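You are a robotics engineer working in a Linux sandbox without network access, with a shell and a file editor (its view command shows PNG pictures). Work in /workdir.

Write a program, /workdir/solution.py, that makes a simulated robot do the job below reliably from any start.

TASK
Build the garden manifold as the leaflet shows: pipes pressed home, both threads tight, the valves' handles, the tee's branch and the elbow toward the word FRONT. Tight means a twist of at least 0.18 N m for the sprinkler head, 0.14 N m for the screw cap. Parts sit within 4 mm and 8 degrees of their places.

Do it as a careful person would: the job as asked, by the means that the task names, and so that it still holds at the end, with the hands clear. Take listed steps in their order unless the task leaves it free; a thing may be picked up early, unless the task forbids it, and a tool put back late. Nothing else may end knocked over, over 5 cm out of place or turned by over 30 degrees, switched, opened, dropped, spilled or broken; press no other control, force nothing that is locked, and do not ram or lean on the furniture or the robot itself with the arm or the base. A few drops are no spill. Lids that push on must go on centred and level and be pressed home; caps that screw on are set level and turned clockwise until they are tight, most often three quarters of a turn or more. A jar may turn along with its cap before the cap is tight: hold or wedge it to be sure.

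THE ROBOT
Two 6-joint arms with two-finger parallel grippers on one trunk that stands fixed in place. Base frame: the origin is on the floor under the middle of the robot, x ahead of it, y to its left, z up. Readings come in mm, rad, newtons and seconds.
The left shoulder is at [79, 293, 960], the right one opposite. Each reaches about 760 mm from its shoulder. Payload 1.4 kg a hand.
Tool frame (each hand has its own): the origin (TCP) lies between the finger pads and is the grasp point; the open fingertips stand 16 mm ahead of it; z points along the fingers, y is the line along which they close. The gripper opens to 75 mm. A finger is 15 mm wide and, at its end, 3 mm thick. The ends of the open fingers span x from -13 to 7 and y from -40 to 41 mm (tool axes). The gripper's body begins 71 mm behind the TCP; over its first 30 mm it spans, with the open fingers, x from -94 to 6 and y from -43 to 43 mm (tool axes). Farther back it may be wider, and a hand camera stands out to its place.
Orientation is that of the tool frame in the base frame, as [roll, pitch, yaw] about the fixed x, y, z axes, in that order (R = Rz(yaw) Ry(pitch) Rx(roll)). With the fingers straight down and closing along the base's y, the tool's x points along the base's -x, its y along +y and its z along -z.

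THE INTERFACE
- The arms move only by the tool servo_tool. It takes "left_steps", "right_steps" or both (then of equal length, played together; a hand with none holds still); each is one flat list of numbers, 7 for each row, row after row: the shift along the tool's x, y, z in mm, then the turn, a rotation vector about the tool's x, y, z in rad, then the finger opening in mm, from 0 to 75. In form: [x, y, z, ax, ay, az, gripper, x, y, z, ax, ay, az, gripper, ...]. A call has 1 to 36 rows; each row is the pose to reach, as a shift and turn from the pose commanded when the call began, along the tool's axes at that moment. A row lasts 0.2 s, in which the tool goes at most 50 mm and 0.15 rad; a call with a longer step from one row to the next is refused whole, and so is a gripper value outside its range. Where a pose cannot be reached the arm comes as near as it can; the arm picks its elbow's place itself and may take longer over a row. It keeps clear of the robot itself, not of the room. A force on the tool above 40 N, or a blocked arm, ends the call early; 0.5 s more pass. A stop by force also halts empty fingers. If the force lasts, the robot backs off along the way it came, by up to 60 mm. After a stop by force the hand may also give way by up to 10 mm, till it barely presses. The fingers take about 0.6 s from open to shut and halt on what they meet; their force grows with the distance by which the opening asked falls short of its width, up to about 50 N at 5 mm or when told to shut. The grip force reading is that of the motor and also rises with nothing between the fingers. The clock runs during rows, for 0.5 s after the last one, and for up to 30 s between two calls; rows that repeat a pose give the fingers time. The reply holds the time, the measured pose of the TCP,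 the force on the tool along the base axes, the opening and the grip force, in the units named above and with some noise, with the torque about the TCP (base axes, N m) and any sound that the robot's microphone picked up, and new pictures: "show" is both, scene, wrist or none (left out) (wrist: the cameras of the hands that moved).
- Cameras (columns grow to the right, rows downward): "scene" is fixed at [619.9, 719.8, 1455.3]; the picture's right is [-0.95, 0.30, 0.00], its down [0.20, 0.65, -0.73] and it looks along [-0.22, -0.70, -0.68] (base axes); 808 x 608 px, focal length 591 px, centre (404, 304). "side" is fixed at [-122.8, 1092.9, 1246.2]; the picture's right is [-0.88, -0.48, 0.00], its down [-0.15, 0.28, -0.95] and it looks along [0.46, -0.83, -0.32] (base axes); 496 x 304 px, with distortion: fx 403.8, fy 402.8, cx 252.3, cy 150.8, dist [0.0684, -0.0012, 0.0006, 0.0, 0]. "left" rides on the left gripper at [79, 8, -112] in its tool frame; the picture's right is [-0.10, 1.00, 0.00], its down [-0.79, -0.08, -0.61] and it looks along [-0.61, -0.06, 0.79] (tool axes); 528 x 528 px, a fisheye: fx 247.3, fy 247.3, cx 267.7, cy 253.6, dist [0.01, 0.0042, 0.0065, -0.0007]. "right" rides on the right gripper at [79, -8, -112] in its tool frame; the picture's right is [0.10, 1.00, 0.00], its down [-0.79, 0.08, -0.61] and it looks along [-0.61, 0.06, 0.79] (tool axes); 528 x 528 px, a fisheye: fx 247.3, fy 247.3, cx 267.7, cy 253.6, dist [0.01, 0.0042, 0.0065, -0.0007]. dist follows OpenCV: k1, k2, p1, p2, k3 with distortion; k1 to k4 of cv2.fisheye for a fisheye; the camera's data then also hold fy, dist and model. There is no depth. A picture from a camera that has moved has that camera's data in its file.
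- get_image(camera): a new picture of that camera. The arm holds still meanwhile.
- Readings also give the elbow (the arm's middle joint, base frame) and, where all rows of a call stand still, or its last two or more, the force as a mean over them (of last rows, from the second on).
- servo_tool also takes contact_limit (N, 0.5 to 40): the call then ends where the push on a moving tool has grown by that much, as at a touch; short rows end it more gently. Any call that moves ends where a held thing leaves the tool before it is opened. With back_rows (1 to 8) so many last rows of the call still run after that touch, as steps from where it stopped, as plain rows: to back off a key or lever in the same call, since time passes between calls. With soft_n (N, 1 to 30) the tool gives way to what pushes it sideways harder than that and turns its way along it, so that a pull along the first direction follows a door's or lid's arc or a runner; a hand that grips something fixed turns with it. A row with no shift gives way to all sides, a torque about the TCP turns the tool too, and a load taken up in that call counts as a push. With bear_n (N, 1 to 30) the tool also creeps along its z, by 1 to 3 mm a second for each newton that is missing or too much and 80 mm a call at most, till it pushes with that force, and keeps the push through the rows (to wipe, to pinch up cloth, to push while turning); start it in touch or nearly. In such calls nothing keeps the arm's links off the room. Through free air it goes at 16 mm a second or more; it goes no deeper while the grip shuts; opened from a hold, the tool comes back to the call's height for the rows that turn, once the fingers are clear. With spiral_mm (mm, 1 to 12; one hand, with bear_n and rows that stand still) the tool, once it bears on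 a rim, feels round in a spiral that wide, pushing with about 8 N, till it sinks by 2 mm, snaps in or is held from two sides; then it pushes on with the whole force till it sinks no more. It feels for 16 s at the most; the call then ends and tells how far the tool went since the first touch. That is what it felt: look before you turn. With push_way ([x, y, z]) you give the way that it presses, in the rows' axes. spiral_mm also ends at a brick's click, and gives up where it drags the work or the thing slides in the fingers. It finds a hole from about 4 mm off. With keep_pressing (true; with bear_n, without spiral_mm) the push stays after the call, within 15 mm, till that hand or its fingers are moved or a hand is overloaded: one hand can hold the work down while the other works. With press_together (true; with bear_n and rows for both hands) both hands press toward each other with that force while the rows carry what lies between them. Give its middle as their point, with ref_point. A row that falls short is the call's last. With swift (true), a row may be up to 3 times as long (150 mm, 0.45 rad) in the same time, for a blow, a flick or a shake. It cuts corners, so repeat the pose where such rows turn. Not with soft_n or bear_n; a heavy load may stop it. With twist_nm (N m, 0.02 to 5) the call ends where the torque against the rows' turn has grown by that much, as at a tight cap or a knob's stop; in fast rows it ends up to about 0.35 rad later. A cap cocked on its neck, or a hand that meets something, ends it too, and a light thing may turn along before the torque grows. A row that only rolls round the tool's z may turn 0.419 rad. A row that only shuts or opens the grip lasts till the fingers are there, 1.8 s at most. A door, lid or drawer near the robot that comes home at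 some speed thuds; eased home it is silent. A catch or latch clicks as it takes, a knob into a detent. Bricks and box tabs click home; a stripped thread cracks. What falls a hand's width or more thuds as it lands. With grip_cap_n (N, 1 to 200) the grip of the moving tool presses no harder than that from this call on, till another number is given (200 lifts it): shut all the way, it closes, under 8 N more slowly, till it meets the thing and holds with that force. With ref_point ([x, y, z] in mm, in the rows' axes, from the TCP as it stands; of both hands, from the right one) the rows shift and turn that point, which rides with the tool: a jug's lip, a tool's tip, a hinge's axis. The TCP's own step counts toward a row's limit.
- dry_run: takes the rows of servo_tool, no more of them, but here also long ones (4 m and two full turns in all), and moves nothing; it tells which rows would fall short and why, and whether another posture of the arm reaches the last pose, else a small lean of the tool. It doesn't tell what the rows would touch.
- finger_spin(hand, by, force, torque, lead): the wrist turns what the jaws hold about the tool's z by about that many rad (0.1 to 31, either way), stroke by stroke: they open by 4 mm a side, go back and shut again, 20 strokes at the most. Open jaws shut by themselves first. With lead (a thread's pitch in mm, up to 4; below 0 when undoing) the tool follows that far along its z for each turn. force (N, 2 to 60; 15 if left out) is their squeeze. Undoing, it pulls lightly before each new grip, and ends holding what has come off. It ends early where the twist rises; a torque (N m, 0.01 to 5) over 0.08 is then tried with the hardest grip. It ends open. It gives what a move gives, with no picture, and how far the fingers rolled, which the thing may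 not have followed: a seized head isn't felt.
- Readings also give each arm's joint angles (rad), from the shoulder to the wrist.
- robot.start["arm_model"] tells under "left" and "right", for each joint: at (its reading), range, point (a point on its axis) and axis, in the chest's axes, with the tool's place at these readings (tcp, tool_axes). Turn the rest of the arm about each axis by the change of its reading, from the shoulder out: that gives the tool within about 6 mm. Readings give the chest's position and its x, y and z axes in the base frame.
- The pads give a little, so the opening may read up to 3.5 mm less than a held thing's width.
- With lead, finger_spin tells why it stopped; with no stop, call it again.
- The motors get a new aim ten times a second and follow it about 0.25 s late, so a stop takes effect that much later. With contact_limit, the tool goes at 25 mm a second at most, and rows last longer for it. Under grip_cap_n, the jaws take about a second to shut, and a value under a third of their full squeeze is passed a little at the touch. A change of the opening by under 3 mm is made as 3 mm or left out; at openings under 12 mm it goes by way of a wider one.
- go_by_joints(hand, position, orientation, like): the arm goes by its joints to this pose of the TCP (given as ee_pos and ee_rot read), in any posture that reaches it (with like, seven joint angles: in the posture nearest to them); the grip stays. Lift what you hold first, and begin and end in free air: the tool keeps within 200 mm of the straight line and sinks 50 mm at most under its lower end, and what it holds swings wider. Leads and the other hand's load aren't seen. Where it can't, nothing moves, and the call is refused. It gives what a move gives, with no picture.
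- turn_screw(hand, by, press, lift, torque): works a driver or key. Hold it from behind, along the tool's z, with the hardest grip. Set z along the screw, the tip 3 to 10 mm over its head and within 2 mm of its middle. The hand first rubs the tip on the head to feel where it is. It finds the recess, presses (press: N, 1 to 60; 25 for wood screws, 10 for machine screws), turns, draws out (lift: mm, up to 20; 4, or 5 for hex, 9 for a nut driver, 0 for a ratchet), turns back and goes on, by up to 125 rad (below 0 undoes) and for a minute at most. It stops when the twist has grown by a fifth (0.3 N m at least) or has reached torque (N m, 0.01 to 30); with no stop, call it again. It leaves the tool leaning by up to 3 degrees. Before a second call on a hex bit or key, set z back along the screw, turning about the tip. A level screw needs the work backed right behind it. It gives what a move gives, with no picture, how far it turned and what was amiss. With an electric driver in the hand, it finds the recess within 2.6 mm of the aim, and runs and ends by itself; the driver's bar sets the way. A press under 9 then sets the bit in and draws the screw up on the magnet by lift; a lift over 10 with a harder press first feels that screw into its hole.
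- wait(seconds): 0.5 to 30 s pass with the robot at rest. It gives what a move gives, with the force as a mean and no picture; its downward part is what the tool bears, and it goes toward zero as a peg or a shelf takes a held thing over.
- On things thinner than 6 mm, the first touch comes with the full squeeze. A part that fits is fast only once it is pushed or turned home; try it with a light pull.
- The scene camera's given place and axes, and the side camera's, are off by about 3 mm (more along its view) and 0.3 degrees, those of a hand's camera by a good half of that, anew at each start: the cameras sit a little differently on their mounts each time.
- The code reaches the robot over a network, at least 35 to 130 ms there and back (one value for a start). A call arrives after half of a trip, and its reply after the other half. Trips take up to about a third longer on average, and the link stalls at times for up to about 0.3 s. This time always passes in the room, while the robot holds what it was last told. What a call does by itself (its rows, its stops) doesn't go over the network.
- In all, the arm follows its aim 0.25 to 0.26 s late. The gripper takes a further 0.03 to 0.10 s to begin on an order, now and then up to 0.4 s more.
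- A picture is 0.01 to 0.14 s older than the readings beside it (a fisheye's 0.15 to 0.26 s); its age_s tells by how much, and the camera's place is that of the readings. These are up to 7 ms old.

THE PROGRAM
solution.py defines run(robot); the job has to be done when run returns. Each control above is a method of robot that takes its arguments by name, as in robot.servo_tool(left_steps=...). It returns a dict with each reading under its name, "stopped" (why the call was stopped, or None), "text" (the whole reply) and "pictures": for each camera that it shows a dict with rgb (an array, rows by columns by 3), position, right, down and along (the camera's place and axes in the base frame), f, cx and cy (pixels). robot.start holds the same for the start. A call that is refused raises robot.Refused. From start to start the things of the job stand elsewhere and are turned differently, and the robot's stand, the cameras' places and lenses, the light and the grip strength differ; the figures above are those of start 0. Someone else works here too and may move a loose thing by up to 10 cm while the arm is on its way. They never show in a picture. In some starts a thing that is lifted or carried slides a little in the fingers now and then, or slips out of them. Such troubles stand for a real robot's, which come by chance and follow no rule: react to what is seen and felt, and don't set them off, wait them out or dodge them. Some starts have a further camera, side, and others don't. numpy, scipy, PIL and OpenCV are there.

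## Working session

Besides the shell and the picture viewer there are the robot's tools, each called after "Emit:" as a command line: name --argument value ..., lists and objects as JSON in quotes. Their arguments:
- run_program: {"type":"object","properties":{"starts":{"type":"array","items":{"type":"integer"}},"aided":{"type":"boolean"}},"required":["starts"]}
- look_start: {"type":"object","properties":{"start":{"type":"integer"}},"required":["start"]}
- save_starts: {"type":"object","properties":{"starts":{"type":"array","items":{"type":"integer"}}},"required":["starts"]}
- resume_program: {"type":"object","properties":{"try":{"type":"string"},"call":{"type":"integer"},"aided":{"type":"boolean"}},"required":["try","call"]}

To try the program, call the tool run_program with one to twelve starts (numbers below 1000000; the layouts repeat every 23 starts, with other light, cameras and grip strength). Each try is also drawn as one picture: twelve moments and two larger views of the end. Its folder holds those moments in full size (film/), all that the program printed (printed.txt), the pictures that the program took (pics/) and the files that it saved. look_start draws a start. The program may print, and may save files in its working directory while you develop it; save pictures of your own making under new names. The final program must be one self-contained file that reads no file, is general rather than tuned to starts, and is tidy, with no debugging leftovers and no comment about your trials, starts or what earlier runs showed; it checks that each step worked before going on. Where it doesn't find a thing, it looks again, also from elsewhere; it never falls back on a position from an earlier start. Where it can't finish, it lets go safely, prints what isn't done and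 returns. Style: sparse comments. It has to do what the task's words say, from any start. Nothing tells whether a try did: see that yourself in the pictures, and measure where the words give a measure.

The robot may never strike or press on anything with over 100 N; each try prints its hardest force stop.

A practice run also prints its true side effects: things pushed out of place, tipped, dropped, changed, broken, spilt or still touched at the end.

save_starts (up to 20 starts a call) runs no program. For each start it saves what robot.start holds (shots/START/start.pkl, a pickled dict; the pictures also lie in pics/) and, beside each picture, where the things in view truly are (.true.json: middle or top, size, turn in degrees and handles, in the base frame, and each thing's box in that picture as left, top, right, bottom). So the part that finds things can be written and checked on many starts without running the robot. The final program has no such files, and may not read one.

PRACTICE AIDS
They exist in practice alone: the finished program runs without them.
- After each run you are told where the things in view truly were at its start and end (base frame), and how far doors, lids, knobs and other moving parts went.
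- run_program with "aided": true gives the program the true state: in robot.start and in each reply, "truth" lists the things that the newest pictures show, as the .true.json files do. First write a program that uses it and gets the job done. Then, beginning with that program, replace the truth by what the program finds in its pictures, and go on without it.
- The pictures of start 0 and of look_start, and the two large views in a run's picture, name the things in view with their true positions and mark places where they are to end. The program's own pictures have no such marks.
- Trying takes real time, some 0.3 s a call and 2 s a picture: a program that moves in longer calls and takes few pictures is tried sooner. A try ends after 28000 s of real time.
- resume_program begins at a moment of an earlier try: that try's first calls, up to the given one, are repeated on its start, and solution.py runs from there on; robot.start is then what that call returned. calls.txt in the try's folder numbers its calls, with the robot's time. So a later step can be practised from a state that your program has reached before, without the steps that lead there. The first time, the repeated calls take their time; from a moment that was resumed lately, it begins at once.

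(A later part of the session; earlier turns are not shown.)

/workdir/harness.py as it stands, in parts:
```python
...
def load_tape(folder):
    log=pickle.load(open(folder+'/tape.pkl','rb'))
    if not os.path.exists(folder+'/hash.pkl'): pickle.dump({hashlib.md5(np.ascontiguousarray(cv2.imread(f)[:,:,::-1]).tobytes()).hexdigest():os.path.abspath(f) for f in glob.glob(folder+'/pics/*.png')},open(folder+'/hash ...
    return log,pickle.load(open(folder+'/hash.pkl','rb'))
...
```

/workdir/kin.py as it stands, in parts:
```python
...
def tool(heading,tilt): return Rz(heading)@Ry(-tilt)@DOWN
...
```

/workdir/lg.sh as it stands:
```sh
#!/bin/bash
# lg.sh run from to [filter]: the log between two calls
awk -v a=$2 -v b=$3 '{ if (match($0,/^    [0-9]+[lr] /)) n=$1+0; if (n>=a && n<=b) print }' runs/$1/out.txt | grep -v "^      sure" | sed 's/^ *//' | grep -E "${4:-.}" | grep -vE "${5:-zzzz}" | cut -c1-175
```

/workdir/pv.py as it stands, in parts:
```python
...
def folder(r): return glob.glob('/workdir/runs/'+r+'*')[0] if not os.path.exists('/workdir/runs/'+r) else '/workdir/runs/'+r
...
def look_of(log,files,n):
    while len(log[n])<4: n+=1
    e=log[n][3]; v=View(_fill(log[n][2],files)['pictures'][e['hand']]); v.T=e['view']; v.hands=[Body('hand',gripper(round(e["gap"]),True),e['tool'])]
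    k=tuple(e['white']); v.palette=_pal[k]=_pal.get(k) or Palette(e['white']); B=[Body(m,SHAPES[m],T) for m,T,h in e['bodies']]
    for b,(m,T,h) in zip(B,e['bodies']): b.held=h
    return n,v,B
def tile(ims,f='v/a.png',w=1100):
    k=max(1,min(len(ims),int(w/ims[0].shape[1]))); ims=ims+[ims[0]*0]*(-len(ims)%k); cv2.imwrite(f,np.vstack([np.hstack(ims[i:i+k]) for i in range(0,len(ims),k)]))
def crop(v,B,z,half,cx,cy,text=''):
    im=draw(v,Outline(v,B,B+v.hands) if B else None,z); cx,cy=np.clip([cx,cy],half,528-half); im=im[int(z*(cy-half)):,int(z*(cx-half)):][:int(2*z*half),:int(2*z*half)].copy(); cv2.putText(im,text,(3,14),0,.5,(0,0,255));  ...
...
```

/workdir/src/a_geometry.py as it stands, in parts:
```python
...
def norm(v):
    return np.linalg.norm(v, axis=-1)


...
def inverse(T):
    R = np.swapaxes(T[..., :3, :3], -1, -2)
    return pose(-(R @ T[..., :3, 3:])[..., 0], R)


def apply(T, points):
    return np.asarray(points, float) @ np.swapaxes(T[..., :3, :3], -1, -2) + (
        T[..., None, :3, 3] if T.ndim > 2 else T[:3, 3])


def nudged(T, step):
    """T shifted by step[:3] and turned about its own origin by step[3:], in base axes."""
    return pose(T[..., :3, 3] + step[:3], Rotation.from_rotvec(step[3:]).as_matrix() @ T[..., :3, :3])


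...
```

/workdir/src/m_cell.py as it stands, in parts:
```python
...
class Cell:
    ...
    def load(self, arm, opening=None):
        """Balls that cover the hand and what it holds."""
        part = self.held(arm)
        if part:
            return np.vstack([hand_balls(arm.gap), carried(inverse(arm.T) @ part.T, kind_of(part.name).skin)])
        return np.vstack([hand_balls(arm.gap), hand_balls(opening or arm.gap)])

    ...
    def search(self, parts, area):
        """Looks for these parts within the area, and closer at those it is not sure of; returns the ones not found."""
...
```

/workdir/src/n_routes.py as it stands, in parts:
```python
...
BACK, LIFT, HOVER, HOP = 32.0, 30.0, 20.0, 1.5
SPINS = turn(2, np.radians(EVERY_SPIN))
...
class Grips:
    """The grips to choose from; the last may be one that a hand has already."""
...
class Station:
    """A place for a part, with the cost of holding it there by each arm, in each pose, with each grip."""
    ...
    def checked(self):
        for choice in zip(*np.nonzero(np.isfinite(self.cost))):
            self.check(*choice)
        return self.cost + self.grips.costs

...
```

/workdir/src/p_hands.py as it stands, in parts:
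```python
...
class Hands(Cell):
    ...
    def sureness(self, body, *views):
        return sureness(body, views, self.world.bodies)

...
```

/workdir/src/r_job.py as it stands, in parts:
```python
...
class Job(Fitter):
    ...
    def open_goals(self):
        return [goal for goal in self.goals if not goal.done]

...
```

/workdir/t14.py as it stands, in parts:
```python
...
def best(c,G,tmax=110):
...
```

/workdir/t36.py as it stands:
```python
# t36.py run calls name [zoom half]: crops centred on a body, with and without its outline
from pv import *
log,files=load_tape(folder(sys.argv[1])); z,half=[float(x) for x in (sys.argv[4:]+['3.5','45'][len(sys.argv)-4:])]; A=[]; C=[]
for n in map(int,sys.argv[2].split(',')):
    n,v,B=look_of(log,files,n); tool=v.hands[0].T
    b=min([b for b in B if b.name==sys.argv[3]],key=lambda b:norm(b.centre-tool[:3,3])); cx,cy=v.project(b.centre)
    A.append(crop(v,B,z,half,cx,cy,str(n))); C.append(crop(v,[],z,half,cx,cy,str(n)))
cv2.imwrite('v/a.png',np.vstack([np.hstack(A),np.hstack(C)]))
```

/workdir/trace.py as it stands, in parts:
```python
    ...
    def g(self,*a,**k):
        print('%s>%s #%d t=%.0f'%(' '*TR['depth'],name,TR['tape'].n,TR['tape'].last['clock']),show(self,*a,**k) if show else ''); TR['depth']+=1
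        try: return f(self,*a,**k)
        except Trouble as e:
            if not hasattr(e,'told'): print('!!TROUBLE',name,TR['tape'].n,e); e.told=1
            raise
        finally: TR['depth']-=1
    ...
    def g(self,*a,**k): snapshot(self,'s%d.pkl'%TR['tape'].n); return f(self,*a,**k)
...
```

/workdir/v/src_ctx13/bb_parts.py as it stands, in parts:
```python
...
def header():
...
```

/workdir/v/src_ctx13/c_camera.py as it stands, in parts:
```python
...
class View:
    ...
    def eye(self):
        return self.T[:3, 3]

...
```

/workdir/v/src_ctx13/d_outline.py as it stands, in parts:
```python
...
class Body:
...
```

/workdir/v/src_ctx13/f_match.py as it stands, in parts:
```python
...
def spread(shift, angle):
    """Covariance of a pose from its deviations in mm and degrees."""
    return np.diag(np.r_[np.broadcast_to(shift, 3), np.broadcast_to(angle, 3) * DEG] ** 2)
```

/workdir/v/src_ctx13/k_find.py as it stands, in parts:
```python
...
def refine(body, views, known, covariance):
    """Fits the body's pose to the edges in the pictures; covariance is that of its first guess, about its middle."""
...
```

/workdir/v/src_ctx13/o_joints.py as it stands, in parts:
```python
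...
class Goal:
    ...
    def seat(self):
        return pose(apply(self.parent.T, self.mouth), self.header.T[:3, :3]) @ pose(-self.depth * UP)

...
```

View /workdir/v/a.png

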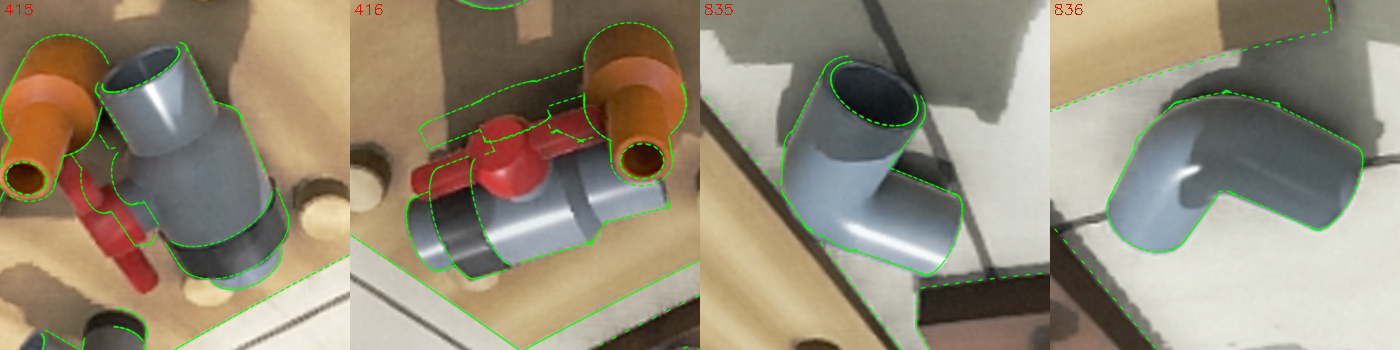

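```bash
cd /workdir && cat src/bb_parts.py | sed -n 1,90p; cat > q.py <<'EOF'
from t49 import *
c=load('029_start92',815); g=c.open_goals()[0]; p=next(p for p in c.parts if p.name=='elbow'); print(g.name,g.seat()[:3,3].round(),np.degrees(np.arctan2(c.header.T[1,0],c.header.T[0,0])))
grips=Grips(p); end=Station(c,grips,g.seat()@SPINS,g.depth+HOVER,1.0); a=np.isfinite(end.cost); b=end.checked()
for gi in range(len(grips.costs)):
    if a[:,:,gi].any():
        T=grips.tools[gi]; print(T[:3,3].round(),'z',T[:3,2].round(1),'y',T[:3,1].round(1),a[:,:,gi].sum(1),np.isfinite(b[:,:,gi]).sum(1),b[:,:,gi].min(1).round(1))
EOF
python q.py | awk 'NR==1 || NR%3==0'
```

```text
# ---------------------------------------------------------------- the kit (z along a part, front at -y)

PIPE, FITTING, BORE = 10.8, 13.35, 11.3
FRONT = (0, -1, 0)
OUTLETS = (-170.0, -85.0, 0.0, 85.0, 170.0)
SOCKET_TOP, BOARD_TOP = 73.0, 8.5


def pipe(length, material):
    return lathe([(0, length, PIPE, PIPE, material)], bores=(9.1, 9.1))


def valve(handle):
    return (lathe([(0, 12.4, FITTING, FITTING, GREY), (12.4, 25.8, 19.7, 19.7, BLACK), (25.8, 52, 18.5, 18.5, GREY),
                   (52, 58, 18.5, FITTING, GREY), (58, 78, FITTING, FITTING, GREY)], bores=(BORE, BORE))
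            + lathe([(15, 23.8, 9, 9, GREY), (23.8, 34.9, 10.3, 10.3, handle)], (0, 0, 42.3), FRONT)
            + box((-4, 4), (-34.8, -27.7), (15.5, 69.1), handle))


def elbow():
    solids = (lathe([(0, 26, FITTING, FITTING, GREY)], bores=(BORE, 0))
              + lathe([(14, 39.8, FITTING, FITTING, GREY)], (0, 0, 40), FRONT, (0, BORE)))
    for a in np.radians([15, 45, 75]):
        solids += lathe([(-7, 7, 13.15, 13.15, GREY)], (0, 14 * np.cos(a) - 14, 26 + 14 * np.sin(a)),
                        (0, -np.sin(a), np.cos(a)))
    return solids


def header():
    tees = [(x - 38.7, x + 38.7, FITTING, FITTING, GREY) for x in OUTLETS]
    solids = box(*SLABS['header'][0], PLANK) + lathe(
        [(-229.1, -210.2, 13, 13, BRASS), (-210.2, 211, PIPE, PIPE, GREY)] + tees
        + [(211, 226, FITTING, FITTING, WHITE)], (0, 0, 33.3), (1, 0, 0))
    for x in OUTLETS[:4]:
        solids += lathe([(33.3, SOCKET_TOP, FITTING, FITTING, GREY)], (x, 0, 0), bores=(0, BORE))
    return (solids + hexagon((73, 81.3), 16.5, GREY, OUTLETS[4])
            + lathe([(33.3, 73, FITTING, FITTING, GREY), (81.3, 93.1, 9.8, 9.8, GREY)], (OUTLETS[4], 0, 0), UP, (0, 7)))


def board(name, pegs, radius, height):
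    return sum([box(*slab, WOOD) for slab in SLABS[name]]
               + [lathe([(BOARD_TOP, BOARD_TOP + height, radius, radius, WOOD)], (x, y, 0)) for x, y in pegs], [])


SLABS = {'header': [((-230, 230), (-49.7, 49.7), (0, 17.3))],
         'fittings board': [((-110, 110), (-124.9, 124.9), (0, BOARD_TOP)),
                            ((-58.5, -50.5), (-107.7, -68.7), (BOARD_TOP, 16.6))],
         'pipe board': [((-62.5, 62.5), (-125.6, 125.6), (0, BOARD_TOP))]}
FITTING_PEGS = [(x, 86.9) for x in (-54.5, 0.5, 55.5)] + [(x, 3.9) for x in (-82.5, -27.5, 27.5, 82.5)]
PIPE_PEGS = [(-32, 94), (32, 61), (-32, 31), (32, -2), (-32, -32), (32, -65), (-32, -95)]
SHAPES = {name: Shape(solids) for name, solids in {
    'header': header(),
    'fittings board': board('fittings board', FITTING_PEGS, 10, 12),
    'pipe board': board('pipe board', PIPE_PEGS, 8, 16),
    'long pipe': pipe(115, WHITE),
    'short pipe': pipe(80, GREY),
    'stub pipe': pipe(62, BLACK),
    'blue valve': valve(BLUE),
    'red valve': valve(RED),
    'tee': (lathe([(0, 10.1, 13.5, 13.5, BLACK), (10.1, 78, FITTING, FITTING, GREY)], bores=(BORE, BORE))
            + lathe([(0, 39.6, FITTING, FITTING, GREY)], (0, 0, 39.4), FRONT, (0, BORE))),
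    'elbow': elbow(),
    'adaptor': (lathe([(0, 23.4, FITTING, FITTING, GREY), (32.7, 46.4, 9.7, 9.7, GREY)], bores=(BORE, 6.7))
                + hexagon((23.4, 32.7), 17.9, GREY)),
    'hose tail': lathe([(0, 27, FITTING, FITTING, ORANGE), (27, 30.6, FITTING, 7.1, ORANGE),
                        (30.6, 55, 7.1, 7.1, ORANGE)], bores=(BORE, 5)),
    'sprinkler head': lathe([(0, 17.3, 15.9, 15.9, GREEN), (17.3, 22.3, 15.9, 9, GREEN), (22.3, 30.3, 9, 9, GREEN),
                             (30.3, 41.5, 6, 6, ORANGE), (41.5, 42, 11, 11, ORANGE), (42, 45, 11, 1, ORANGE)],
                            bores=(10, 0)),
    'screw cap': lathe([(0, 17.6, 15.6, 15.6, YELLOW), (17.6, 19, 15.6, 13, YELLOW)], bores=(10, 0)),
    'stop end': lathe([(0, 25.6, FITTING, FITTING, WHITE), (25.6, 29.5, FITTING, 1, WHITE)], bores=(BORE, 0)),
    'washer': lathe([(0, 3, 15.5, 15.5, BLACK)], bores=(10.5, 10.5), inside=UNKNOWN),
}.items()}
# a finger, with its inner face at y = 0: the tapering end and the wide root, and the outline that its own camera sees
FINGER = [[(6.4, 0, 14.7), (-5.6, 0, 15.3), (5.2, 2.2, 16.1), (-5, 2.2, 16), (-52, 0, -34), (-52, 16, -36),
           (6, 25, -54), (-52, 25, -54)] + [(x, y, -66) for x in (-52, 6) for y in (0, 25)],
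          [(-52, 0, -34), (-52, 16, -36), (-94, 0, -52), (-94, 25, -54), (-52, 25, -54)]
          + [(x, y, -66) for x in (-94, -52) for y in (0, 25)]]
FINGER_SEEN = [[(6.4, 0, 14.7), (-5.6, 0, 15.3), (-23.4, 0, -6.9), (-44.7, 0, -46.7), (15, 0, -68),
                (5.2, 2.2, 16.1), (3.5, 25.2, -49.9), (15.1, 17, -65.7), (-46.5, 8.7, -50)]]


@lru_cache(None)
def gripper(gap, own=False):
    fingers = [block(np.add(piece, [0, gap / 2, 0]) * [1, side, 1], ROBOT)
               for piece in (FINGER_SEEN if own else FINGER) for side in (-1, 1)]
    body = box((-95, -8), (-50, 50), (-200, -62), ROBOT) if own else box((-95, 6), (-45, 45), (-100, -66), ROBOT)
    return Shape(sum(fingers, body + lathe([(-200, -100, 33, 33, ROBOT)], (-44, 0, 0))))
elbow [556.  49. 920.] -92.03155340672664
[ 0.  0. 24.] z [-0.  -0.9 -0.4] y [-1.  0.  0.] [2 0] [0 0] [inf inf]
[ 0.  0. 24.] z [ 0.   0.6 -0.8] y [-1.  0.  0.] [5 0] [5 0] [1.2 inf]
[ 0.  0. 24.] z [ 0.   0.9 -0.5] y [-1.  0.  0.] [8 6] [7 4] [1.7 2. ]
[ 0.  7. 26.] z [-0.  -1.  -0.3] y [-1.  0.  0.] [2 0] [0 0] [inf inf]
[ 0.  6. 28.] z [-0.  -0.8 -0.6] y [-1.  0.  0.] [1 0] [0 0] [inf inf]
[-0. -6. 28.] z [ 0.   0.8 -0.6] y [-1.  0.  0.] [8 4] [8 4] [1.6 1.9]
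[-0. -7. 26.] z [ 0.   1.  -0.3] y [-1.  0.  0.] [9 8] [6 5] [2.3 2.6]
[ 0.  0. 24.] z [ 0.   0.9 -0.5] y [ 1. -0.  0.] [1 0] [0 0] [inf inf]
[ 0.  0. 24.] z [-0.  -0.7 -0.7] y [ 1. -0.  0.] [7 0] [7 0] [1.3 inf]
[ 0.  0. 24.] z [-0.  -0.9 -0.4] y [ 1. -0.  0.] [9 8] [6 4] [1.9 2.2]
[-0. -6. 27.] z [ 0.   0.9 -0.4] y [ 1. -0.  0.] [2 0] [0 0] [inf inf]
[ 0.  4. 30.] z [-0.  -0.6 -0.8] y [ 1. -0.  0.] [5 0] [5 0] [1.3 inf]
[ 0.  6. 28.] z [-0.  -0.9 -0.5] y [ 1. -0.  0.] [8 6] [8 4] [1.8 2.1]
[ 4.  0. 14.] z [-1.   0.  -0.3] y [0. 1. 0.] [1 0] [0 0] [inf inf]
[ 7.  0. 15.] z [-1.   0.  -0.3] y [0. 1. 0.] [2 0] [0 0] [inf inf]
[-4.  0. 14.] z [ 1.  -0.  -0.3] y [-0. -1.  0.] [1 0] [0 0] [inf inf]
[-7.  0. 15.] z [ 1.  -0.  -0.3] y [-0. -1.  0.] [2 0] [0 0] [inf inf]
```

```bash
cd /workdir && for d in runs/029_*; do echo "$(basename $d) $(tail -1 $d/out.txt) pics $(ls $d/pics | wc -l)"; done; ./lg.sh 029_start95 0 2000 '==|searched' | cut -c1-70
```

```text
029_start100 END calls 1148 clock 3701.3 cpu 841 rss 493 pics 1314
029_start103 END calls 965 clock 3348.7 cpu 1103 rss 633 pics 1094
029_start106 END calls 826 clock 2024.0 cpu 810 rss 469 pics 652
029_start108 END calls 10 clock 54.8 cpu 34 rss 281 pics 24
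029_start110 END calls 1078 clock 2480.6 cpu 520 rss 522 pics 926
029_start112 END calls 843 clock 2414.6 cpu 653 rss 455 pics 812
029_start114 END calls 940 clock 2754.6 cpu 735 rss 500 pics 936
029_start92 END calls 919 clock 2596.2 cpu 657 rss 498 pics 940
029_start95 END calls 986 clock 2216.8 cpu 529 rss 453 pics 806
029_start97 END calls 1203 clock 3153.3 cpu 687 rss 457 pics 1214
searched 17s 8 missing [] long (540 311 786); long (567 378 786); shor
searched 230s 19 missing [] screw(337 -415 738); adapt(360 -137 738)(0
>install #21 t=140 == screw cap
>install #197 t=476 == long pipe
>install #227 t=536 == long pipe
>install #255 t=598 == short pipe
>install #287 t=690 == short pipe
>install #333 t=842 == adaptor
>install #422 t=1018 == blue valve
>install #448 t=1071 == red valve
>install #474 t=1125 == tee
>install #502 t=1180 == washer
>install #527 t=1249 == sprinkler head
>install #793 t=1773 == stub pipe
>install #825 t=1842 == stub pipe
>install #853 t=1903 == stub pipe
>install #883 t=1970 == hose tail
>install #912 t=2028 == elbow
>install #940 t=2086 == stop end
```

```bash
cd /workdir && ./lg.sh 029_start106 0 2000 'TROUBLE|==|searched|STOP|SKIP' | cut -c1-110 | uniq | head -40; ./lg.sh 029_start106 225 360 . 'standby|second_look' | cut -c1-170 | awk 'NR<32 || NR>100' | head -64
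```

```text
searched 15s 8 missing [] long (514 255 786); long (541 322 786); short(478 316 769); short(451 249 769); stub
searched 230s 20 missing [] screw(364 -505 739); adapt(413 -252 743); blue (552 -356 767); red v(552 -411 767)
>install #23 t=158 == screw cap
>install #190 t=489 == long pipe
!!TROUBLE enter 357 the long pipe does not go into its place
>install #427 t=934 == long pipe
>install #452 t=989 == short pipe
>install #484 t=1056 == short pipe
>install #537 t=1163 == adaptor
>install #570 t=1228 == blue valve
>install #596 t=1282 == red valve
>install #622 t=1339 == tee
>install #649 t=1397 == washer
searched 2s 671 missing ['washer'] 
searched 8s 679 missing ['washer'] 
searched 9s 687 missing [] washe(378 -355 738)
!!TROUBLE enter 700 the washer is not seen between the fingers
!!TROUBLE seat_washer 732 the washer is not seen between the fingers
!!TROUBLE seat_washer 746 the washer is not seen between the fingers
>install #764 t=1749 == sprinkler head
!!TROUBLE leave 814 the right arm has fallen short
!!TROUBLE leave 819 the right arm has fallen short
!!TROUBLE find_header 819 no clear way for the left arm
!!SKIPPED sprinkler head 0 no clear way for the left arm
!!TROUBLE find_header 819 no clear way for the left arm
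>install #819 t=1885 == stub pipe
!!TROUBLE reach_for 820 the right arm has fallen short
!!TROUBLE find_header 820 no clear way for the left arm
!!SKIPPED stub pipe 1 no clear way for the left arm
!!TROUBLE find_header 820 no clear way for the left arm
>install #820 t=1916 == stub pipe
!!TROUBLE reach_for 821 the right arm has fallen short
!!TROUBLE find_header 821 no clear way for the left arm
!!SKIPPED stub pipe 2 no clear way for the left arm
!!TROUBLE find_header 821 no clear way for the left arm
>install #821 t=1946 == stub pipe
!!TROUBLE reach_for 821 no clear way for the left arm
!!TROUBLE find_header 821 no clear way for the left arm
!!SKIPPED stub pipe 3 no clear way for the left arm
!!TROUBLE find_header 821 no clear way for the left arm
226l _go2<enter g20.7 F(-1 -1 8) Tz0.04 miss(0.1 0.1 11.9) lean0.6
227l touch<enter g20.7 F(-1 -0 11) Tz0.02 miss(0.4 0.2 10.8) lean0.5
228l touch<enter g20.7 F(-2 -1 6) Tz0.02 miss(-0.6 0.2 10.9) lean0.5
229l _go2<enter g20.7 F(0 -0 8) Tz0.01 miss(0.3 0.1 11.9) lean0.3
230l _go2<enter g20.7 F(-1 0 7) Tz0.01 miss(0.3 -0.9 11.7) lean0.4
231l _go2<enter g20.7 F(-1 -0 6) Tz0.02 miss(-1.2 -0.5 11.7) lean0.4
232l touch<enter g20.7 F(-1 0 11) Tz-0.02 miss(-0.8 0.3 10.6) lean0.3
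233l touch<enter g20.7 F(-1 -0 7) Tz0.04 miss(-1.6 0.4 10.7) lean0.3
234l _go2<enter g20.7 F(-1 1 6) Tz0.01 miss(-2.3 0.6 11.1) lean0.4
235l _go2<enter g20.7 F(-2 0 6) Tz0.04 miss(-3.1 1.4 11.0) lean0.6
236l _go2<enter g20.7 F(-3 1 6) Tz-0.03 miss(-4.1 1.8 10.8) lean1.0
237l touch<enter g20.7 F(-2 0 11) Tz0.00 miss(-4.0 2.5 10.2) lean0.8
238l touch<enter g20.7 F(0 0 9) Tz0.02 miss(-4.7 2.2 10.4) lean0.9
239l _go2<enter g20.7 F(-3 1 0) Tz0.02 miss(-0.5 1.3 15.9) lean0.8
240l watch<review g20.7 F(-2 1 1) Tz-0.01 miss(0.2 0.9 15.9) lean0.5 hand(-2.9 -0.2 9.5) s46 T(-0.6 1.3 -12.0) t10 y-94.0 |54 T(0.2 1.0 0.6) t0 y-90.0
242l _go2<enter g20.7 F(-1 -1 5) Tz0.02 miss(1.7 -0.0 12.7) lean0.8 hand(-3.0 -0.2 9.3) s49 T(-0.4 1.4 -11.8) t10 y-94.0 |53 T(0.3 1.1 0.7) t0 y-90.0
244l _go2<enter g20.7 F(-0 -0 7) Tz0.03 miss(3.5 -1.0 12.5) lean0.5
245l _go2<enter g20.7 F(-2 -0 7) Tz-0.01 miss(3.0 -0.6 11.7) lean0.4
246l _go2<enter g20.7 F(-1 1 5) Tz0.01 miss(-0.2 0.7 12.0) lean0.6
247l touch<enter g20.7 F(-1 1 10) Tz0.01 miss(-0.0 1.6 10.8) lean0.4
248l touch<enter g20.7 F(-1 0 9) Tz0.02 miss(-0.9 1.4 10.6) lean0.4
249l _go2<enter g20.7 F(-2 0 4) Tz-0.01 miss(-0.7 1.1 11.5) lean0.5
250l _go2<enter g20.7 F(-1 1 7) Tz0.02 miss(-0.6 0.6 11.3) lean0.4
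251l _go2<enter g20.7 F(-1 1 7) Tz0.01 miss(-3.4 1.2 10.8) lean0.9
252l touch<enter g20.7 F(-2 1 12) Tz0.04 miss(-3.3 1.6 10.2) lean0.8
253l touch<enter g20.7 F(-1 -0 9) Tz0.02 miss(-3.8 1.4 10.1) lean0.7
254l _go2<enter g20.7 F(-0 0 8) Tz0.01 miss(-2.5 0.8 10.9) lean1.0
255l _go2<enter g20.7 F(-4 2 6) Tz0.00 miss(-1.1 -0.7 10.9) lean1.0
256l _go2<enter g20.7 F(-2 1 6) Tz-0.02 miss(-0.9 -0.2 11.1) lean1.0
257l touch<enter g20.7 F(-1 -0 11) Tz0.08 miss(-0.7 -0.4 10.8) lean0.6
258l touch<enter g20.7 F(-1 0 11) Tz-0.01 miss(-1.2 -0.2 10.4) lean0.7
336l touch<enter g20.7 F(-1 -0 8) Tz0.00 miss(-3.0 3.4 9.5) lean0.9
337l _go2<enter g20.7 F(-2 1 1) Tz-0.06 miss(0.1 0.9 17.6) lean0.9
338l watch<review g20.7 F(-2 1 -0) Tz-0.04 miss(-0.6 0.8 17.9) lean1.7 hand(-3.0 -0.3 9.2) s54 T(-1.1 0.7 -12.0) t10 y-93.0 |52 T(0.3 1.4 0.7) t0 y-90.0
340l _go2<enter g20.7 F(1 1 5) Tz-0.02 miss(2.5 -0.5 11.9) lean0.5 hand(-3.4 -0.4 9.8) s47 T(-1.1 0.9 -10.9) t11 y-93.0 |53 T(0.2 1.5 0.7) t0 y-90.0
342l _go2<enter g20.7 F(-1 0 6) Tz0.02 miss(2.1 0.1 10.9) lean0.6
343l _go2<enter g20.7 F(-1 -2 7) Tz0.04 miss(1.8 1.2 11.0) lean0.6
344l _go2<enter g20.7 F(-2 -0 8) Tz0.01 miss(1.9 1.3 11.0) lean0.5
345l touch<enter g20.7 F(-2 0 11) Tz0.03 miss(1.6 1.4 9.9) lean0.5
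346l touch<enter g20.7 F(-1 0 7) Tz-0.01 miss(1.0 1.9 9.6) lean0.5
347l _go2<enter g20.7 F(-0 -0 7) Tz0.05 miss(1.4 1.2 11.0) lean0.5
348l _go2<enter g20.7 F(-1 -0 7) Tz0.03 miss(-1.1 2.5 10.6) lean0.5
349l _go2<enter g20.7 F(-2 -0 6) Tz0.01 miss(-1.3 2.7 10.6) lean0.5
350l touch<enter g20.7 F(-2 -0 12) Tz0.04 miss(-0.8 3.0 9.5) lean0.4
351l touch<enter g20.7 F(-2 2 8) Tz-0.01 miss(-1.7 2.9 9.2) lean0.4
352l _go2<enter g20.7 F(-2 1 5) Tz-0.02 miss(-3.1 3.3 10.1) lean1.0
353l _go2<enter g20.7 F(-2 0 6) Tz0.02 miss(-2.0 2.8 10.2) lean1.0
354l _go2<enter g20.7 F(-2 0 4) Tz-0.01 miss(2.6 2.4 10.8) lean0.6
355l touch<enter g20.7 F(-4 -0 10) Tz0.03 miss(2.1 1.7 9.7) lean0.7
356l touch<enter g20.7 F(-3 0 8) Tz0.02 miss(1.7 2.5 9.5) lean0.8
357l _go2<enter g20.7 F(1 -0 -1) Tz0.00 miss(1.6 1.0 12.4) lean0.7
!!TROUBLE enter 357 the long pipe does not go into its place
>recover #357 t=784 
358l _go2<recover g20.7 F(-1 0 -1) Tz-0.06 miss(0.3 1.0 25.7) lean1.0
>find_header #358 t=786 
359l travel<park g20.7 F(1 -0 1) Tz0.03
360r travel<park g74.8 F(-0 0 -2) Tz-0.02
```

```bash
cd /workdir && ./lg.sh 029_start106 190 212 . 'standby' | cut -c1-170; python t36.py 029_start106 192,199,200,202,203 'long pipe' 2 65
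```

```text
190r _go2<let_go g46.9 F(-1 -0 -1) Tz-0.01 miss(-0.1 0.1 -13.6) lean0.7 s30 T(-0.3 1.0 1.1) t0 y121.0 |58 T(-0.3 1.4 0.6) t0 y-90.0
fitted screw cap True sure 17 miss (-0.1 -0.1 -12.9) askew 0.0  T(-0.3 1.1 0.3) t0 y121.0 |  T(-0.3 1.4 0.6) t0 y-90.0
>install #190 t=489 == long pipe
>grab #190 t=489 long pipe L at(512 256 729) axis(0.0 0.0 1.0) tilt13 reach455 grip(0 0 68) cost0.2 play16
>reach_for #190 t=489 
191r travel<park g46.9 F(-0 -0 -0) Tz0.04
192l travel<reach_for g38.1 F(-1 0 1) Tz-0.04 s55 T(0.4 1.2 -0.2) t0 y-84.0
193l _go2<reach_for g38.1 F(0 1 1) Tz-0.02 s54 T(0.4 1.2 -0.3) t0 y-84.0
194l _go2<close_in g38.1 F(0 -0 1) Tz-0.05 s55 T(0.5 1.3 -0.3) t0 y-84.0
195l _go2<close_in g38.1 F(2 0 -0) Tz-0.03 s54 T(0.5 1.3 -0.3) t0 y-84.0
196l pinch<grasp g20.7 F(2 -0 1) Tz-0.02
197l pinch<grasp g20.7 F(1 0 -0) Tz-0.01
198l _go2<take g20.7 F(0 -0 -2) Tz-0.02
199l watch<take g20.7 F(0 0 -2) Tz-0.04 hand(1.3 0.0 8.4) s29 T(2.7 -0.1 -12.6) t1 y-90.0
>enter #199 t=508 
200l travel<enter g20.7 F(-2 1 -0) Tz-0.01 miss(-4.8 4.7 20.0) lean2.4 hand(0.9 0.1 8.4) s36 T(1.6 0.4 -11.9) t5 y-94.0 |57 T(0.5 1.2 0.5) t0 y-90.0
201r travel<stand_by g74.8 F(-1 -1 1) Tz-0.03 miss(-4.8 4.7 20.0) lean2.4
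202l watch<review g20.7 F(-1 1 -0) Tz0.02 miss(-6.2 4.6 22.4) lean4.5 hand(-0.3 0.0 6.3) s53 T(1.8 -0.3 -14.3) t5 y-94.0 |54 T(0.3 1.0 0.5) t0 y-90.0
203r second_look<watch g74.8 F(0 -1 1) Tz-0.03 miss(-1.8 3.2 19.6) lean3.2 hand(-2.3 -0.1 9.7) s34 T(-1.1 0.7 -11.6) t5 y-94.0 |64 T(0.4 1.0 0.5) t0 y-90.0
204l _go2<enter g20.7 F(2 -0 1) Tz0.01 miss(1.1 3.8 12.9) lean0.9 hand(-2.5 -0.2 9.8) s36 T(-0.5 1.4 -12.0) t8 y-93.0 |53 T(0.5 1.0 0.5) t0 y-90.0
205r second_look<enter g74.8 F(-0 -1 1) Tz-0.01 miss(1.1 3.9 12.9) lean0.9 hand(-2.5 -0.2 9.8) s32 T(-0.5 1.4 -12.1) t8 y-93.0 |64 T(0.5 1.0 0.6) t0 y-90.0
206l _go2<enter g20.7 F(-1 0 9) Tz0.01 miss(-0.6 0.9 11.6) lean0.4
207l _go2<enter g20.7 F(-1 0 8) Tz0.00 miss(-1.1 0.9 11.2) lean0.7
208l _go2<enter g20.7 F(-1 1 5) Tz-0.01 miss(2.0 -0.4 11.3) lean0.5
209l touch<enter g20.7 F(-1 0 9) Tz-0.01 miss(1.6 -1.1 10.4) lean0.5
210l touch<enter g20.7 F(-2 -0 6) Tz0.05 miss(1.5 -0.4 10.4) lean0.5
211l _go2<enter g20.7 F(-0 0 8) Tz0.03 miss(1.9 -1.0 11.4) lean0.3
212l _go2<enter g20.7 F(0 -0 9) Tz0.00 miss(1.9 -1.1 10.9) lean0.3
```

View /workdir/v/a.png

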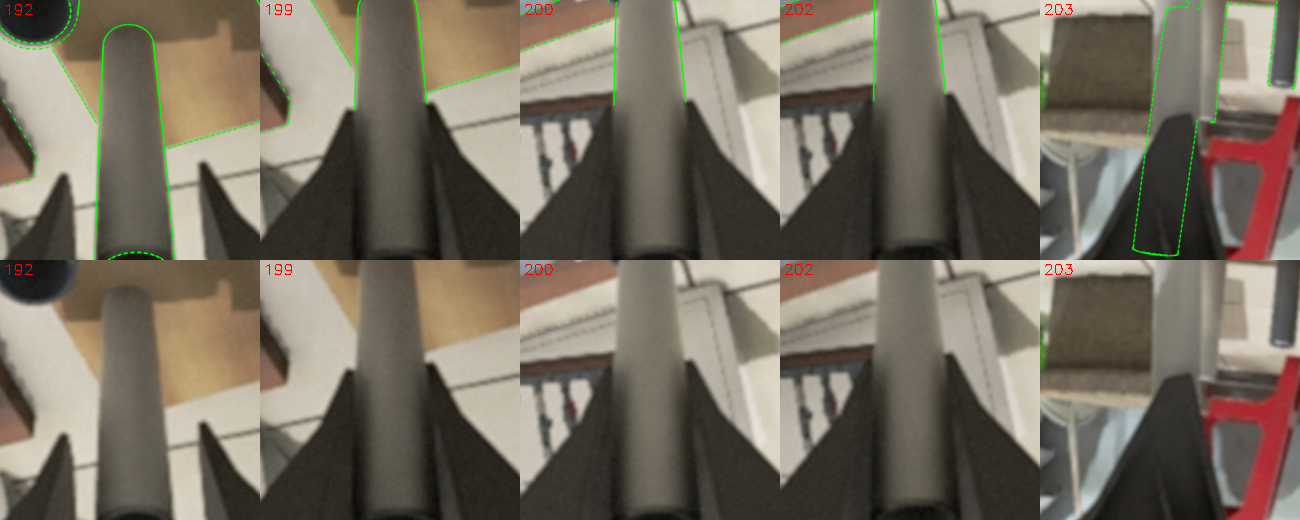

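```bash
cd /workdir && cat > t50.py <<'EOF'
# t50.py glob: errors of held parts (truth - estimate) that are large
import re,sys,glob,numpy as np
for d in sorted(glob.glob('runs/'+sys.argv[1])):
    try: L=open(d+'/out.txt').read().split('\n')
    except OSError: continue
    name=None; last=None; n=0; out=[]
    for l in L:
        m=re.search(r'>grab #\d+ t=\d+ (.*?) [LR] at.*tilt(\d+)',l)
        if m: name=m[1]+' t'+m[2]; last=np.zeros(3); n+=1
        if '>tighten' in l: name=None
        m=re.match(r'\s+(\d+)[lr] (\S+) g([\d.]+) .*hand\(([^)]*)\) s(\d+) T\(([^)]*)\) t(\d+)',l)
        if m and name and re.search('take|enter|review|set_down|hook',m[2]) and 'guided' not in m[2]:
            e=np.array(m[6].split(),float)
            if abs(e[2]-last[2])>3.5 and 'washer' not in name: out.append('   %s %s %s g%s s%s T%s t%s'%(m[1],name,m[2],m[3],m[5],e,m[7]))
            last=e
    print(d[5:],n,'grabs'); print('\n'.join(out[:14])) if out else 0
EOF
python t50.py '02[789]_*'
```

```text
027_start46 21 grabs
027_start51 30 grabs
   143 long pipe t59 watch<review g20.9 s54 T[17.   6.4 -5.9] t3
   309 long pipe t33 watch<review g20.7 s78 T[-0.6 -0.3  3.3] t1
   709 stub pipe t37 watch<take g20.7 s54 T[-38.6  59.6 -30.3] t0
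   711 stub pipe t37 watch<review g20.7 s55 T[ -68.5  437.  -203.1] t0
   712 stub pipe t37 enter<advance g20.7 s43 T[ -66.   436.9 -182.8] t0
   720 stub pipe t37 review<sink g20.7 s41 T[ -70.   437.7 -156. ] t0
   734 stub pipe t21 watch<take g20.7 s36 T[-63.   -8.9 -29.4] t0
   736 stub pipe t21 watch<review g20.7 s36 T[ -50.4  355.2 -202. ] t0
   737 stub pipe t21 enter<advance g20.7 s33 T[ -50.2  355.8 -184.4] t0
   743 stub pipe t21 review<sink g20.7 s30 T[ -49.4  355.3 -153. ] t0
027_start54 13 grabs
   348 blue valve t0 watch<set_down g26.1 s54 T[ 1.7  0.6 -3.9] t1
027_start60 12 grabs
028_start69 10 grabs
028_start72 18 grabs
028_start74 17 grabs
   920 stub pipe t36 watch<take g20.7 s83 T[-38.5  58.3 -30.6] t0
   921 stub pipe t36 travel<enter g20.7 s85 T[-100.4  430.9 -200.1] t0
   925 stub pipe t36 _go2<enter g20.7 s71 T[ -99.4  430.4 -181.9] t0
   948 stub pipe t21 watch<take g20.7 s50 T[-62.3 -11.1 -29.3] t0
   949 stub pipe t21 travel<enter g20.7 s37 T[ -71.2  349.9 -203.1] t0
   953 stub pipe t21 _go2<enter g20.7 s36 T[ -71.   350.4 -184.5] t0
028_start77 18 grabs
   388 red valve t44 watch<review g24.2 s32 T[-9.2  2.8  4.5] t11
   945 stub pipe t22 watch<take g20.9 s52 T[  94.5 -260.2  123.3] t0
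   946 stub pipe t22 travel<enter g20.7 s43 T[  7.8  84.8 -45.4] t0
   950 stub pipe t22 _go2<enter g20.7 s44 T[  8.1  84.3 -30.6] t0
   975 stub pipe t42 watch<take g20.7 s38 T[ 146.2 -214.   140.7] t0
   977 stub pipe t42 travel<enter g20.7 s38 T[ 20.7 167.7 -79.4] t0
   981 stub pipe t42 _go2<enter g20.7 s45 T[ 19.7 167.5 -65.8] t0
028_start80 22 grabs
   609 red valve t44 watch<review g23.4 s23 T[-12.2   7.4   4.7] t13
028_start83 11 grabs
028_start85 1 grabs
028_start89 24 grabs
   942 stub pipe t29 watch<take g20.9 s58 T[  74.  -262.8  122.5] t0
   943 stub pipe t29 travel<enter g20.9 s53 T[ -0.7  83.8 -44.6] t0
   947 stub pipe t29 _go2<enter g20.9 s60 T[  0.4  84.9 -31.2] t0
   970 stub pipe t33 watch<take g20.9 s68 T[ 132.1 -173.4  147. ] t0
   972 stub pipe t33 watch<set_down g20.9 s69 T[132.9 -39.9 152.9] t0
   973 stub pipe t33 _go2<set_down g20.9 s68 T[132.8 -40.7 178.1] t0
   991 stub pipe t45 watch<take g20.7 s55 T[132.4 -40.6 151.2] t0
   993 stub pipe t45 travel<enter g20.7 s42 T[ 12.  174.7 -81.4] t0
   997 stub pipe t45 _go2<enter g20.7 s41 T[  6.7 173.8 -66. ] t0
029_start100 26 grabs
   863 stub pipe t21 watch<take g20.8 s47 T[  95.4 -264.   123.5] t0
   864 stub pipe t21 travel<enter g20.8 s42 T[  7.8  85.  -42.3] t0
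   868 stub pipe t21 _go2<enter g20.8 s43 T[  7.   86.3 -30.2] t0
   889 stub pipe t44 watch<take g21.1 s36 T[ 146.  -214.2  139.5] t0
   891 stub pipe t44 travel<enter g21.1 s36 T[ 15.  167.7 -75.9] t0
   895 stub pipe t44 _go2<enter g21.1 s43 T[ 14.9 169.  -66.1] t0
029_start103 26 grabs
   409 red valve t51 watch<take g0.0 s0 T[-36.6  33.2 -42.8] t92
029_start106 18 grabs
   199 long pipe t13 watch<take g20.7 s29 T[  2.7  -0.1 -12.6] t1
   365 long pipe t13 travel<enter g20.7 s44 T[ -0.6   0.4 -16.7] t11
   408 long pipe t13 _go2<enter g20.7 s42 T[-1.1  1.3  1.9] t0
029_start108 0 grabs
029_start110 25 grabs
   379 red valve t51 watch<take g24.3 s29 T[-9.6  1.3  5.2] t9
   818 stub pipe t36 watch<take g21.0 s56 T[-50.1  54.6 -49.1] t90
   819 stub pipe t36 travel<enter g21.0 s61 T[-178.2  261.8 -212.2] t90
   823 stub pipe t36 _go2<enter g21.0 s57 T[-176.   263.1 -203.4] t90
   848 stub pipe t36 watch<take g21.0 s59 T[-84.   -9.8 -50.2] t90
   849 stub pipe t36 travel<enter g21.0 s45 T[-168.1  344.4 -213.2] t90
   853 stub pipe t36 _go2<enter g21.0 s43 T[-168.9  347.6 -206.2] t90
029_start112 26 grabs
   674 stub pipe t29 watch<take g20.8 s51 T[  61.1 -265.   123.2] t0
   675 stub pipe t29 travel<enter g20.8 s35 T[ -0.4  84.2 -42.7] t0
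   679 stub pipe t29 _go2<enter g20.8 s40 T[ -1.2  83.4 -30.5] t0
   703 stub pipe t37 watch<take g20.8 s38 T[ 105.7 -177.2  144.4] t0
   705 stub pipe t37 travel<enter g20.8 s37 T[ -3.6 169.4 -76.4] t0
   709 stub pipe t37 _go2<enter g20.8 s49 T[ -5.2 169.1 -64. ] t0
029_start114 30 grabs
   346 adaptor t46 travel<enter g0.0 s4 T[ -41.6  -62.2 -114.2] t90
   636 stub pipe t21 watch<take g20.8 s44 T[-22.4  63.8 -24.8] t0
   637 stub pipe t21 travel<enter g20.8 s47 T[-126.4  289.3 -201.4] t0
   639 stub pipe t21 watch<review g20.7 s39 T[-124.6  289.3 -196.7] t0
   641 stub pipe t21 _go2<enter g20.7 s38 T[-127.   285.3 -178.7] t0
   675 stub pipe t37 watch<take g20.8 s58 T[-62.9   3.5 -29.1] t0
   676 stub pipe t37 travel<enter g20.8 s58 T[-134.4  373.4 -201. ] t0
   680 stub pipe t37 _go2<enter g20.8 s56 T[-132.5  370.4 -182.5] t0
   764 elbow t39 travel<enter g0.0 s3 T[ -90.2    9.3 -109.1] t115
029_start92 28 grabs
   349 short pipe t28 travel<enter g21.1 s61 T[ 3.  -0.3 -6.5] t1
   685 stub pipe t29 watch<take g20.7 s55 T[-25.6  64.1 -29.4] t0
   687 stub pipe t29 travel<enter g0.0 s6 T[ -87.6   96.6 -189. ] t0
   724 stub pipe t37 watch<take g20.7 s66 T[  96.1 -280.   121.9] t0
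   725 stub pipe t37 travel<enter g20.7 s59 T[  3.3  84.7 -42.2] t0
   729 stub pipe t37 _go2<enter g20.7 s64 T[  4.6  84.5 -29. ] t0
   753 stub pipe t43 watch<take g21.1 s73 T[ 104.3 -217.8  120.9] t0
   754 stub pipe t43 travel<enter g21.1 s71 T[  4.2 169.6 -78.3] t0
   758 stub pipe t43 _go2<enter g21.1 s61 T[  6.5 167.8 -65.8] t0
029_start95 20 grabs
   803 stub pipe t21 watch<take g20.9 s52 T[-36.4  60.7 -28.4] t0
   804 stub pipe t21 travel<enter g20.9 s57 T[-143.4  268.9 -192.7] t0
   808 stub pipe t21 _go2<enter g20.9 s58 T[-142.8  268.  -181. ] t0
   833 stub pipe t28 watch<take g20.7 s60 T[-64.6  -5.8 -29.2] t0
   834 stub pipe t28 travel<enter g20.7 s48 T[-136.4  353.6 -189.8] t0
   838 stub pipe t28 _go2<enter g20.7 s51 T[-138.6  353.1 -178. ] t0
029_start97 48 grabs
   748 stub pipe t36 watch<take g20.8 s60 T[-56.2 -16.7 -32.8] t0
   749 stub pipe t36 travel<enter g20.8 s54 T[ -77.4  419.9 -192.5] t0
   753 stub pipe t36 _go2<enter g20.8 s57 T[ -79.9  420.9 -180.6] t0
   777 stub pipe t21 watch<take g21.0 s59 T[-43.4  54.4 -29.1] t0
   778 stub pipe t21 travel<enter g21.0 s36 T[ -51.5  342.7 -194.8] t0
   782 stub pipe t21 _go2<enter g21.0 s36 T[ -49.4  341.9 -182.8] t0
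```

```bash
cd /workdir && ./lg.sh 029_start110 370 386 . 'standby|second_look' | cut -c1-150; ./lg.sh 028_start77 378 390 . 'standby|second_look' | cut -c1-150; python t36.py 029_start110 373,375,379,381 'red valve' 2 65
```

```text
fitted blue valve True sure 44 miss (-0.3 0.0 -23.4) askew 0.5  T(-2.9 -0.2 0.9) t0 y-90.0 |  T(0.0 -0.2 0.8) t0 y-91.0
>install #370 t=850 == red valve
>grab #370 t=850 red valve R at(610 -360 727) axis(0.0 -0.0 1.0) tilt51 reach552 grip(-1 -2 71) cost0.5 play16
>reach_for #370 t=850 
371l travel<park g75.0 F(-0 -0 -1) Tz-0.03
372r travel<reach_for g41.9 F(1 -1 1) Tz-0.03 s60 T(-0.8 -0.6 1.4) t0 y-90.0
373r _go2<reach_for g41.9 F(-1 -0 0) Tz-0.02 s52 T(-0.9 -0.7 1.4) t0 y-90.0
374r _go2<close_in g41.9 F(-0 1 0) Tz-0.01 s46 T(-0.9 -0.7 1.4) t0 y-90.0
375r _go2<close_in g41.9 F(2 0 -0) Tz-0.01 s49 T(-1.0 -0.7 1.5) t0 y-90.0
376r pinch<grasp g24.3 F(1 -0 -1) Tz0.02
377r pinch<grasp g24.3 F(0 0 -0) Tz0.02
378r _go2<take g24.3 F(0 0 -2) Tz-0.03
379r watch<take g24.3 F(0 -0 -2) Tz-0.03 hand(31.3 -1.7 16.7) s29 T(-9.6 1.3 5.2) t9 y-90.0
>enter #379 t=873 
380r travel<enter g24.3 F(-0 -0 0) Tz-0.03 miss(-3.6 -0.8 16.1) lean0.4 askew0.3 hand(31.4 -1.8 16.8) s35 T(-11.2 1.4 4.4) t6 y-90.0 |74 T(-0.0 -0.2 0
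381l travel<stand_by g75.0 F(-1 0 1) Tz0.05 miss(-3.6 -0.8 16.1) lean0.4 askew0.3
382r watch<review g24.3 F(-0 0 -1) Tz0.01 miss(-2.6 -1.6 15.3) lean1.6 askew0.4 hand(31.4 -1.8 17.0) s34 T(-11.2 2.2 4.3) t6 y-90.0 |73 T(0.2 0.1 0.8)
384r _go2<enter g24.3 F(-2 -1 -1) Tz-0.01 miss(-4.9 -1.2 3.4) lean1.3 askew0.1 hand(33.5 -2.0 10.9) s45 T(-4.4 0.5 1.9) t4 y-90.0 |82 T(0.1 -0.0 0.8) 
386r _go2<enter g24.3 F(3 4 -1) Tz-0.01 miss(-2.6 0.6 0.2) lean1.0 askew0.2
378r travel<reach_for g42.9 F(2 1 -1) Tz0.00 s50 T(2.6 -0.3 1.8) t0 y-90.0
379r _go2<reach_for g42.9 F(-1 -1 -1) Tz0.00 s50 T(2.5 -0.4 1.8) t0 y-90.0
380r _go2<close_in g42.9 F(-2 0 0) Tz0.03 s48 T(2.4 -0.4 1.8) t0 y-90.0
381r _go2<close_in g42.9 F(1 -0 -1) Tz0.02 s45 T(2.4 -0.5 1.8) t0 y-90.0
382r pinch<grasp g24.2 F(0 0 -1) Tz0.00
383r pinch<grasp g24.2 F(1 -0 0) Tz0.02
384r _go2<take g24.2 F(-0 0 -2) Tz0.00
385r watch<take g24.2 F(0 0 -2) Tz0.02 hand(29.4 2.0 17.9) s19 T(-4.0 3.0 1.6) t8 y-121.0
>regain #385 t=958 
>enter #385 t=958 
386r travel<enter g24.2 F(0 0 1) Tz0.01 miss(0.3 -3.5 21.4) lean0.4 askew1.1 hand(29.7 2.3 17.1) s25 T(-7.3 2.7 -0.6) t11 y-124.0 |75 T(1.7 -0.1 0.9) 
387l travel<stand_by g74.8 F(-1 -0 1) Tz0.02 miss(0.3 -3.5 21.4) lean0.4 askew1.1
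388r watch<review g24.2 F(1 -1 -1) Tz0.00 miss(5.6 -2.9 17.2) lean5.1 askew1.0 hand(31.4 2.2 21.2) s32 T(-9.2 2.8 4.5) t11 y-124.0 |76 T(1.9 -0.0 0.9)
>regain #389 t=972 
390r _go2<enter g24.2 F(-1 -1 -1) Tz-0.01 miss(-3.9 -5.7 1.9) lean0.8 askew0.0 hand(31.9 2.2 19.9) s32 T(-7.3 3.5 3.9) t5 y-125.0 |82 T(1.7 0.0 0.9) t
```

View /workdir/v/a.png

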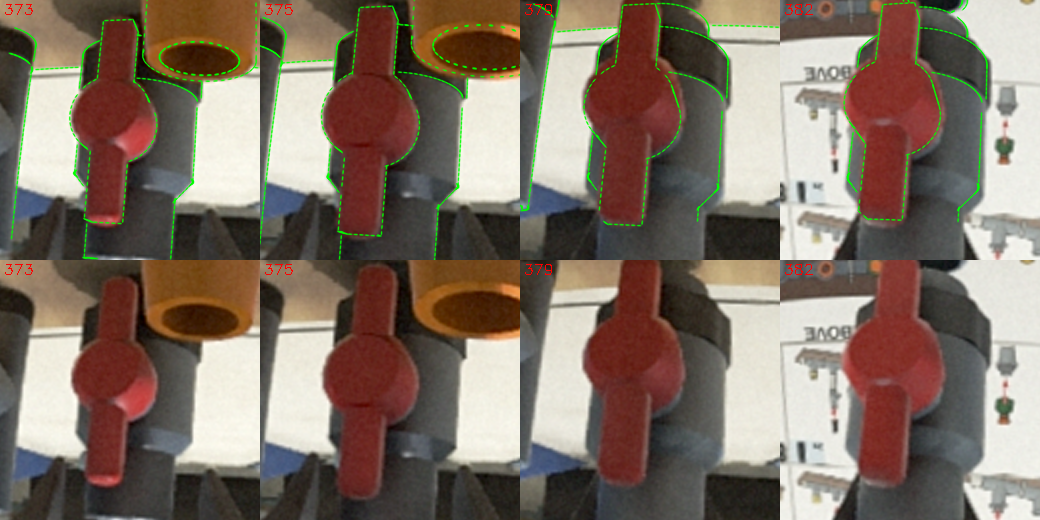

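```bash
cd /workdir && cat > q.py <<'EOF'
from pv import *
ims=[]
for run,calls in (('029_start110',(375,379)),('028_start77',(381,385)),('029_start103',(378,382,405))):
    log,files=load_tape(folder(run))
    for n in calls:
        n,v,B=look_of(log,files,n); tool=v.hands[0].T
        b=min([b for b in B if 'valve' in b.name],key=lambda b:norm(b.centre-tool[:3,3])); T0=b.T.copy(); O=[x for x in B if x is not b]; best=None; rng=np.random.default_rng(0)
        for k in range(25):
            c=Body(b.name,b.shape,tool@nudged(np.eye(4),rng.normal(size=6)*[4,0,6,0,.12,0]*(k>0))@inverse(tool)@T0)
            for _ in range(2): refine(c,[v],O,spread(3,4))
            s=sureness(c,[v],O)
            if not best or s>best[0]: best=s,c
        s,c=best; f=lambda T:(apply(inverse(tool)@T,[0,0,69]).round(1),np.degrees(np.arctan2(*(inverse(tool)@T)[[0,2],2])).round(1))
        print(run,n,'gap',log[n][3]['gap'],'est %.2f'%sureness(b,[v],O),f(T0),'best %.2f'%s,f(c.T))
        ims.append(crop(v,[c],1.3,100,267,205,str(n)))
tile(ims)
EOF
python q.py
```

```text
029_start110 375 gap 41.9 est 0.35 (array([-0.3,  0.2,  1.4]), np.float64(-127.8)) best 0.36 (array([-0.7,  0. ,  2. ]), np.float64(-127.6))
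029_start110 379 gap 24.3 est 0.16 (array([ 3.8, -0.1,  2.6]), np.float64(-131.0)) best 0.40 (array([ 7.7,  0.2, -7.5]), np.float64(-137.0))
028_start77 381 gap 42.9 est 0.35 (array([-0.7, -0.1,  1.4]), np.float64(-135.1)) best 0.37 (array([-1.1,  0.1,  1.9]), np.float64(-135.2))
028_start77 385 gap 24.2 est -0.04 (array([ 2.2, -0.3,  3.5]), np.float64(-131.6)) best 0.20 (array([10.4, -0.1, -5.4]), np.float64(-142.3))
029_start103 378 gap 43.0 est 0.30 (array([-0.7,  1. ,  2.1]), np.float64(-127.6)) best 0.30 (array([-0.6,  1.1,  1.9]), np.float64(-128.3))
029_start103 382 gap 25.9 est 0.30 (array([0.7, 0. , 2.6]), np.float64(-127.9)) best 0.37 (array([ 1.8, -0.5, -2.3]), np.float64(-130.4))
029_start103 405 gap 42.0 est 0.46 (array([ 0.1, -0.7,  2.9]), np.float64(-127.5)) best 0.48 (array([ 0.1, -0.9,  2.9]), np.float64(-127.7))
```

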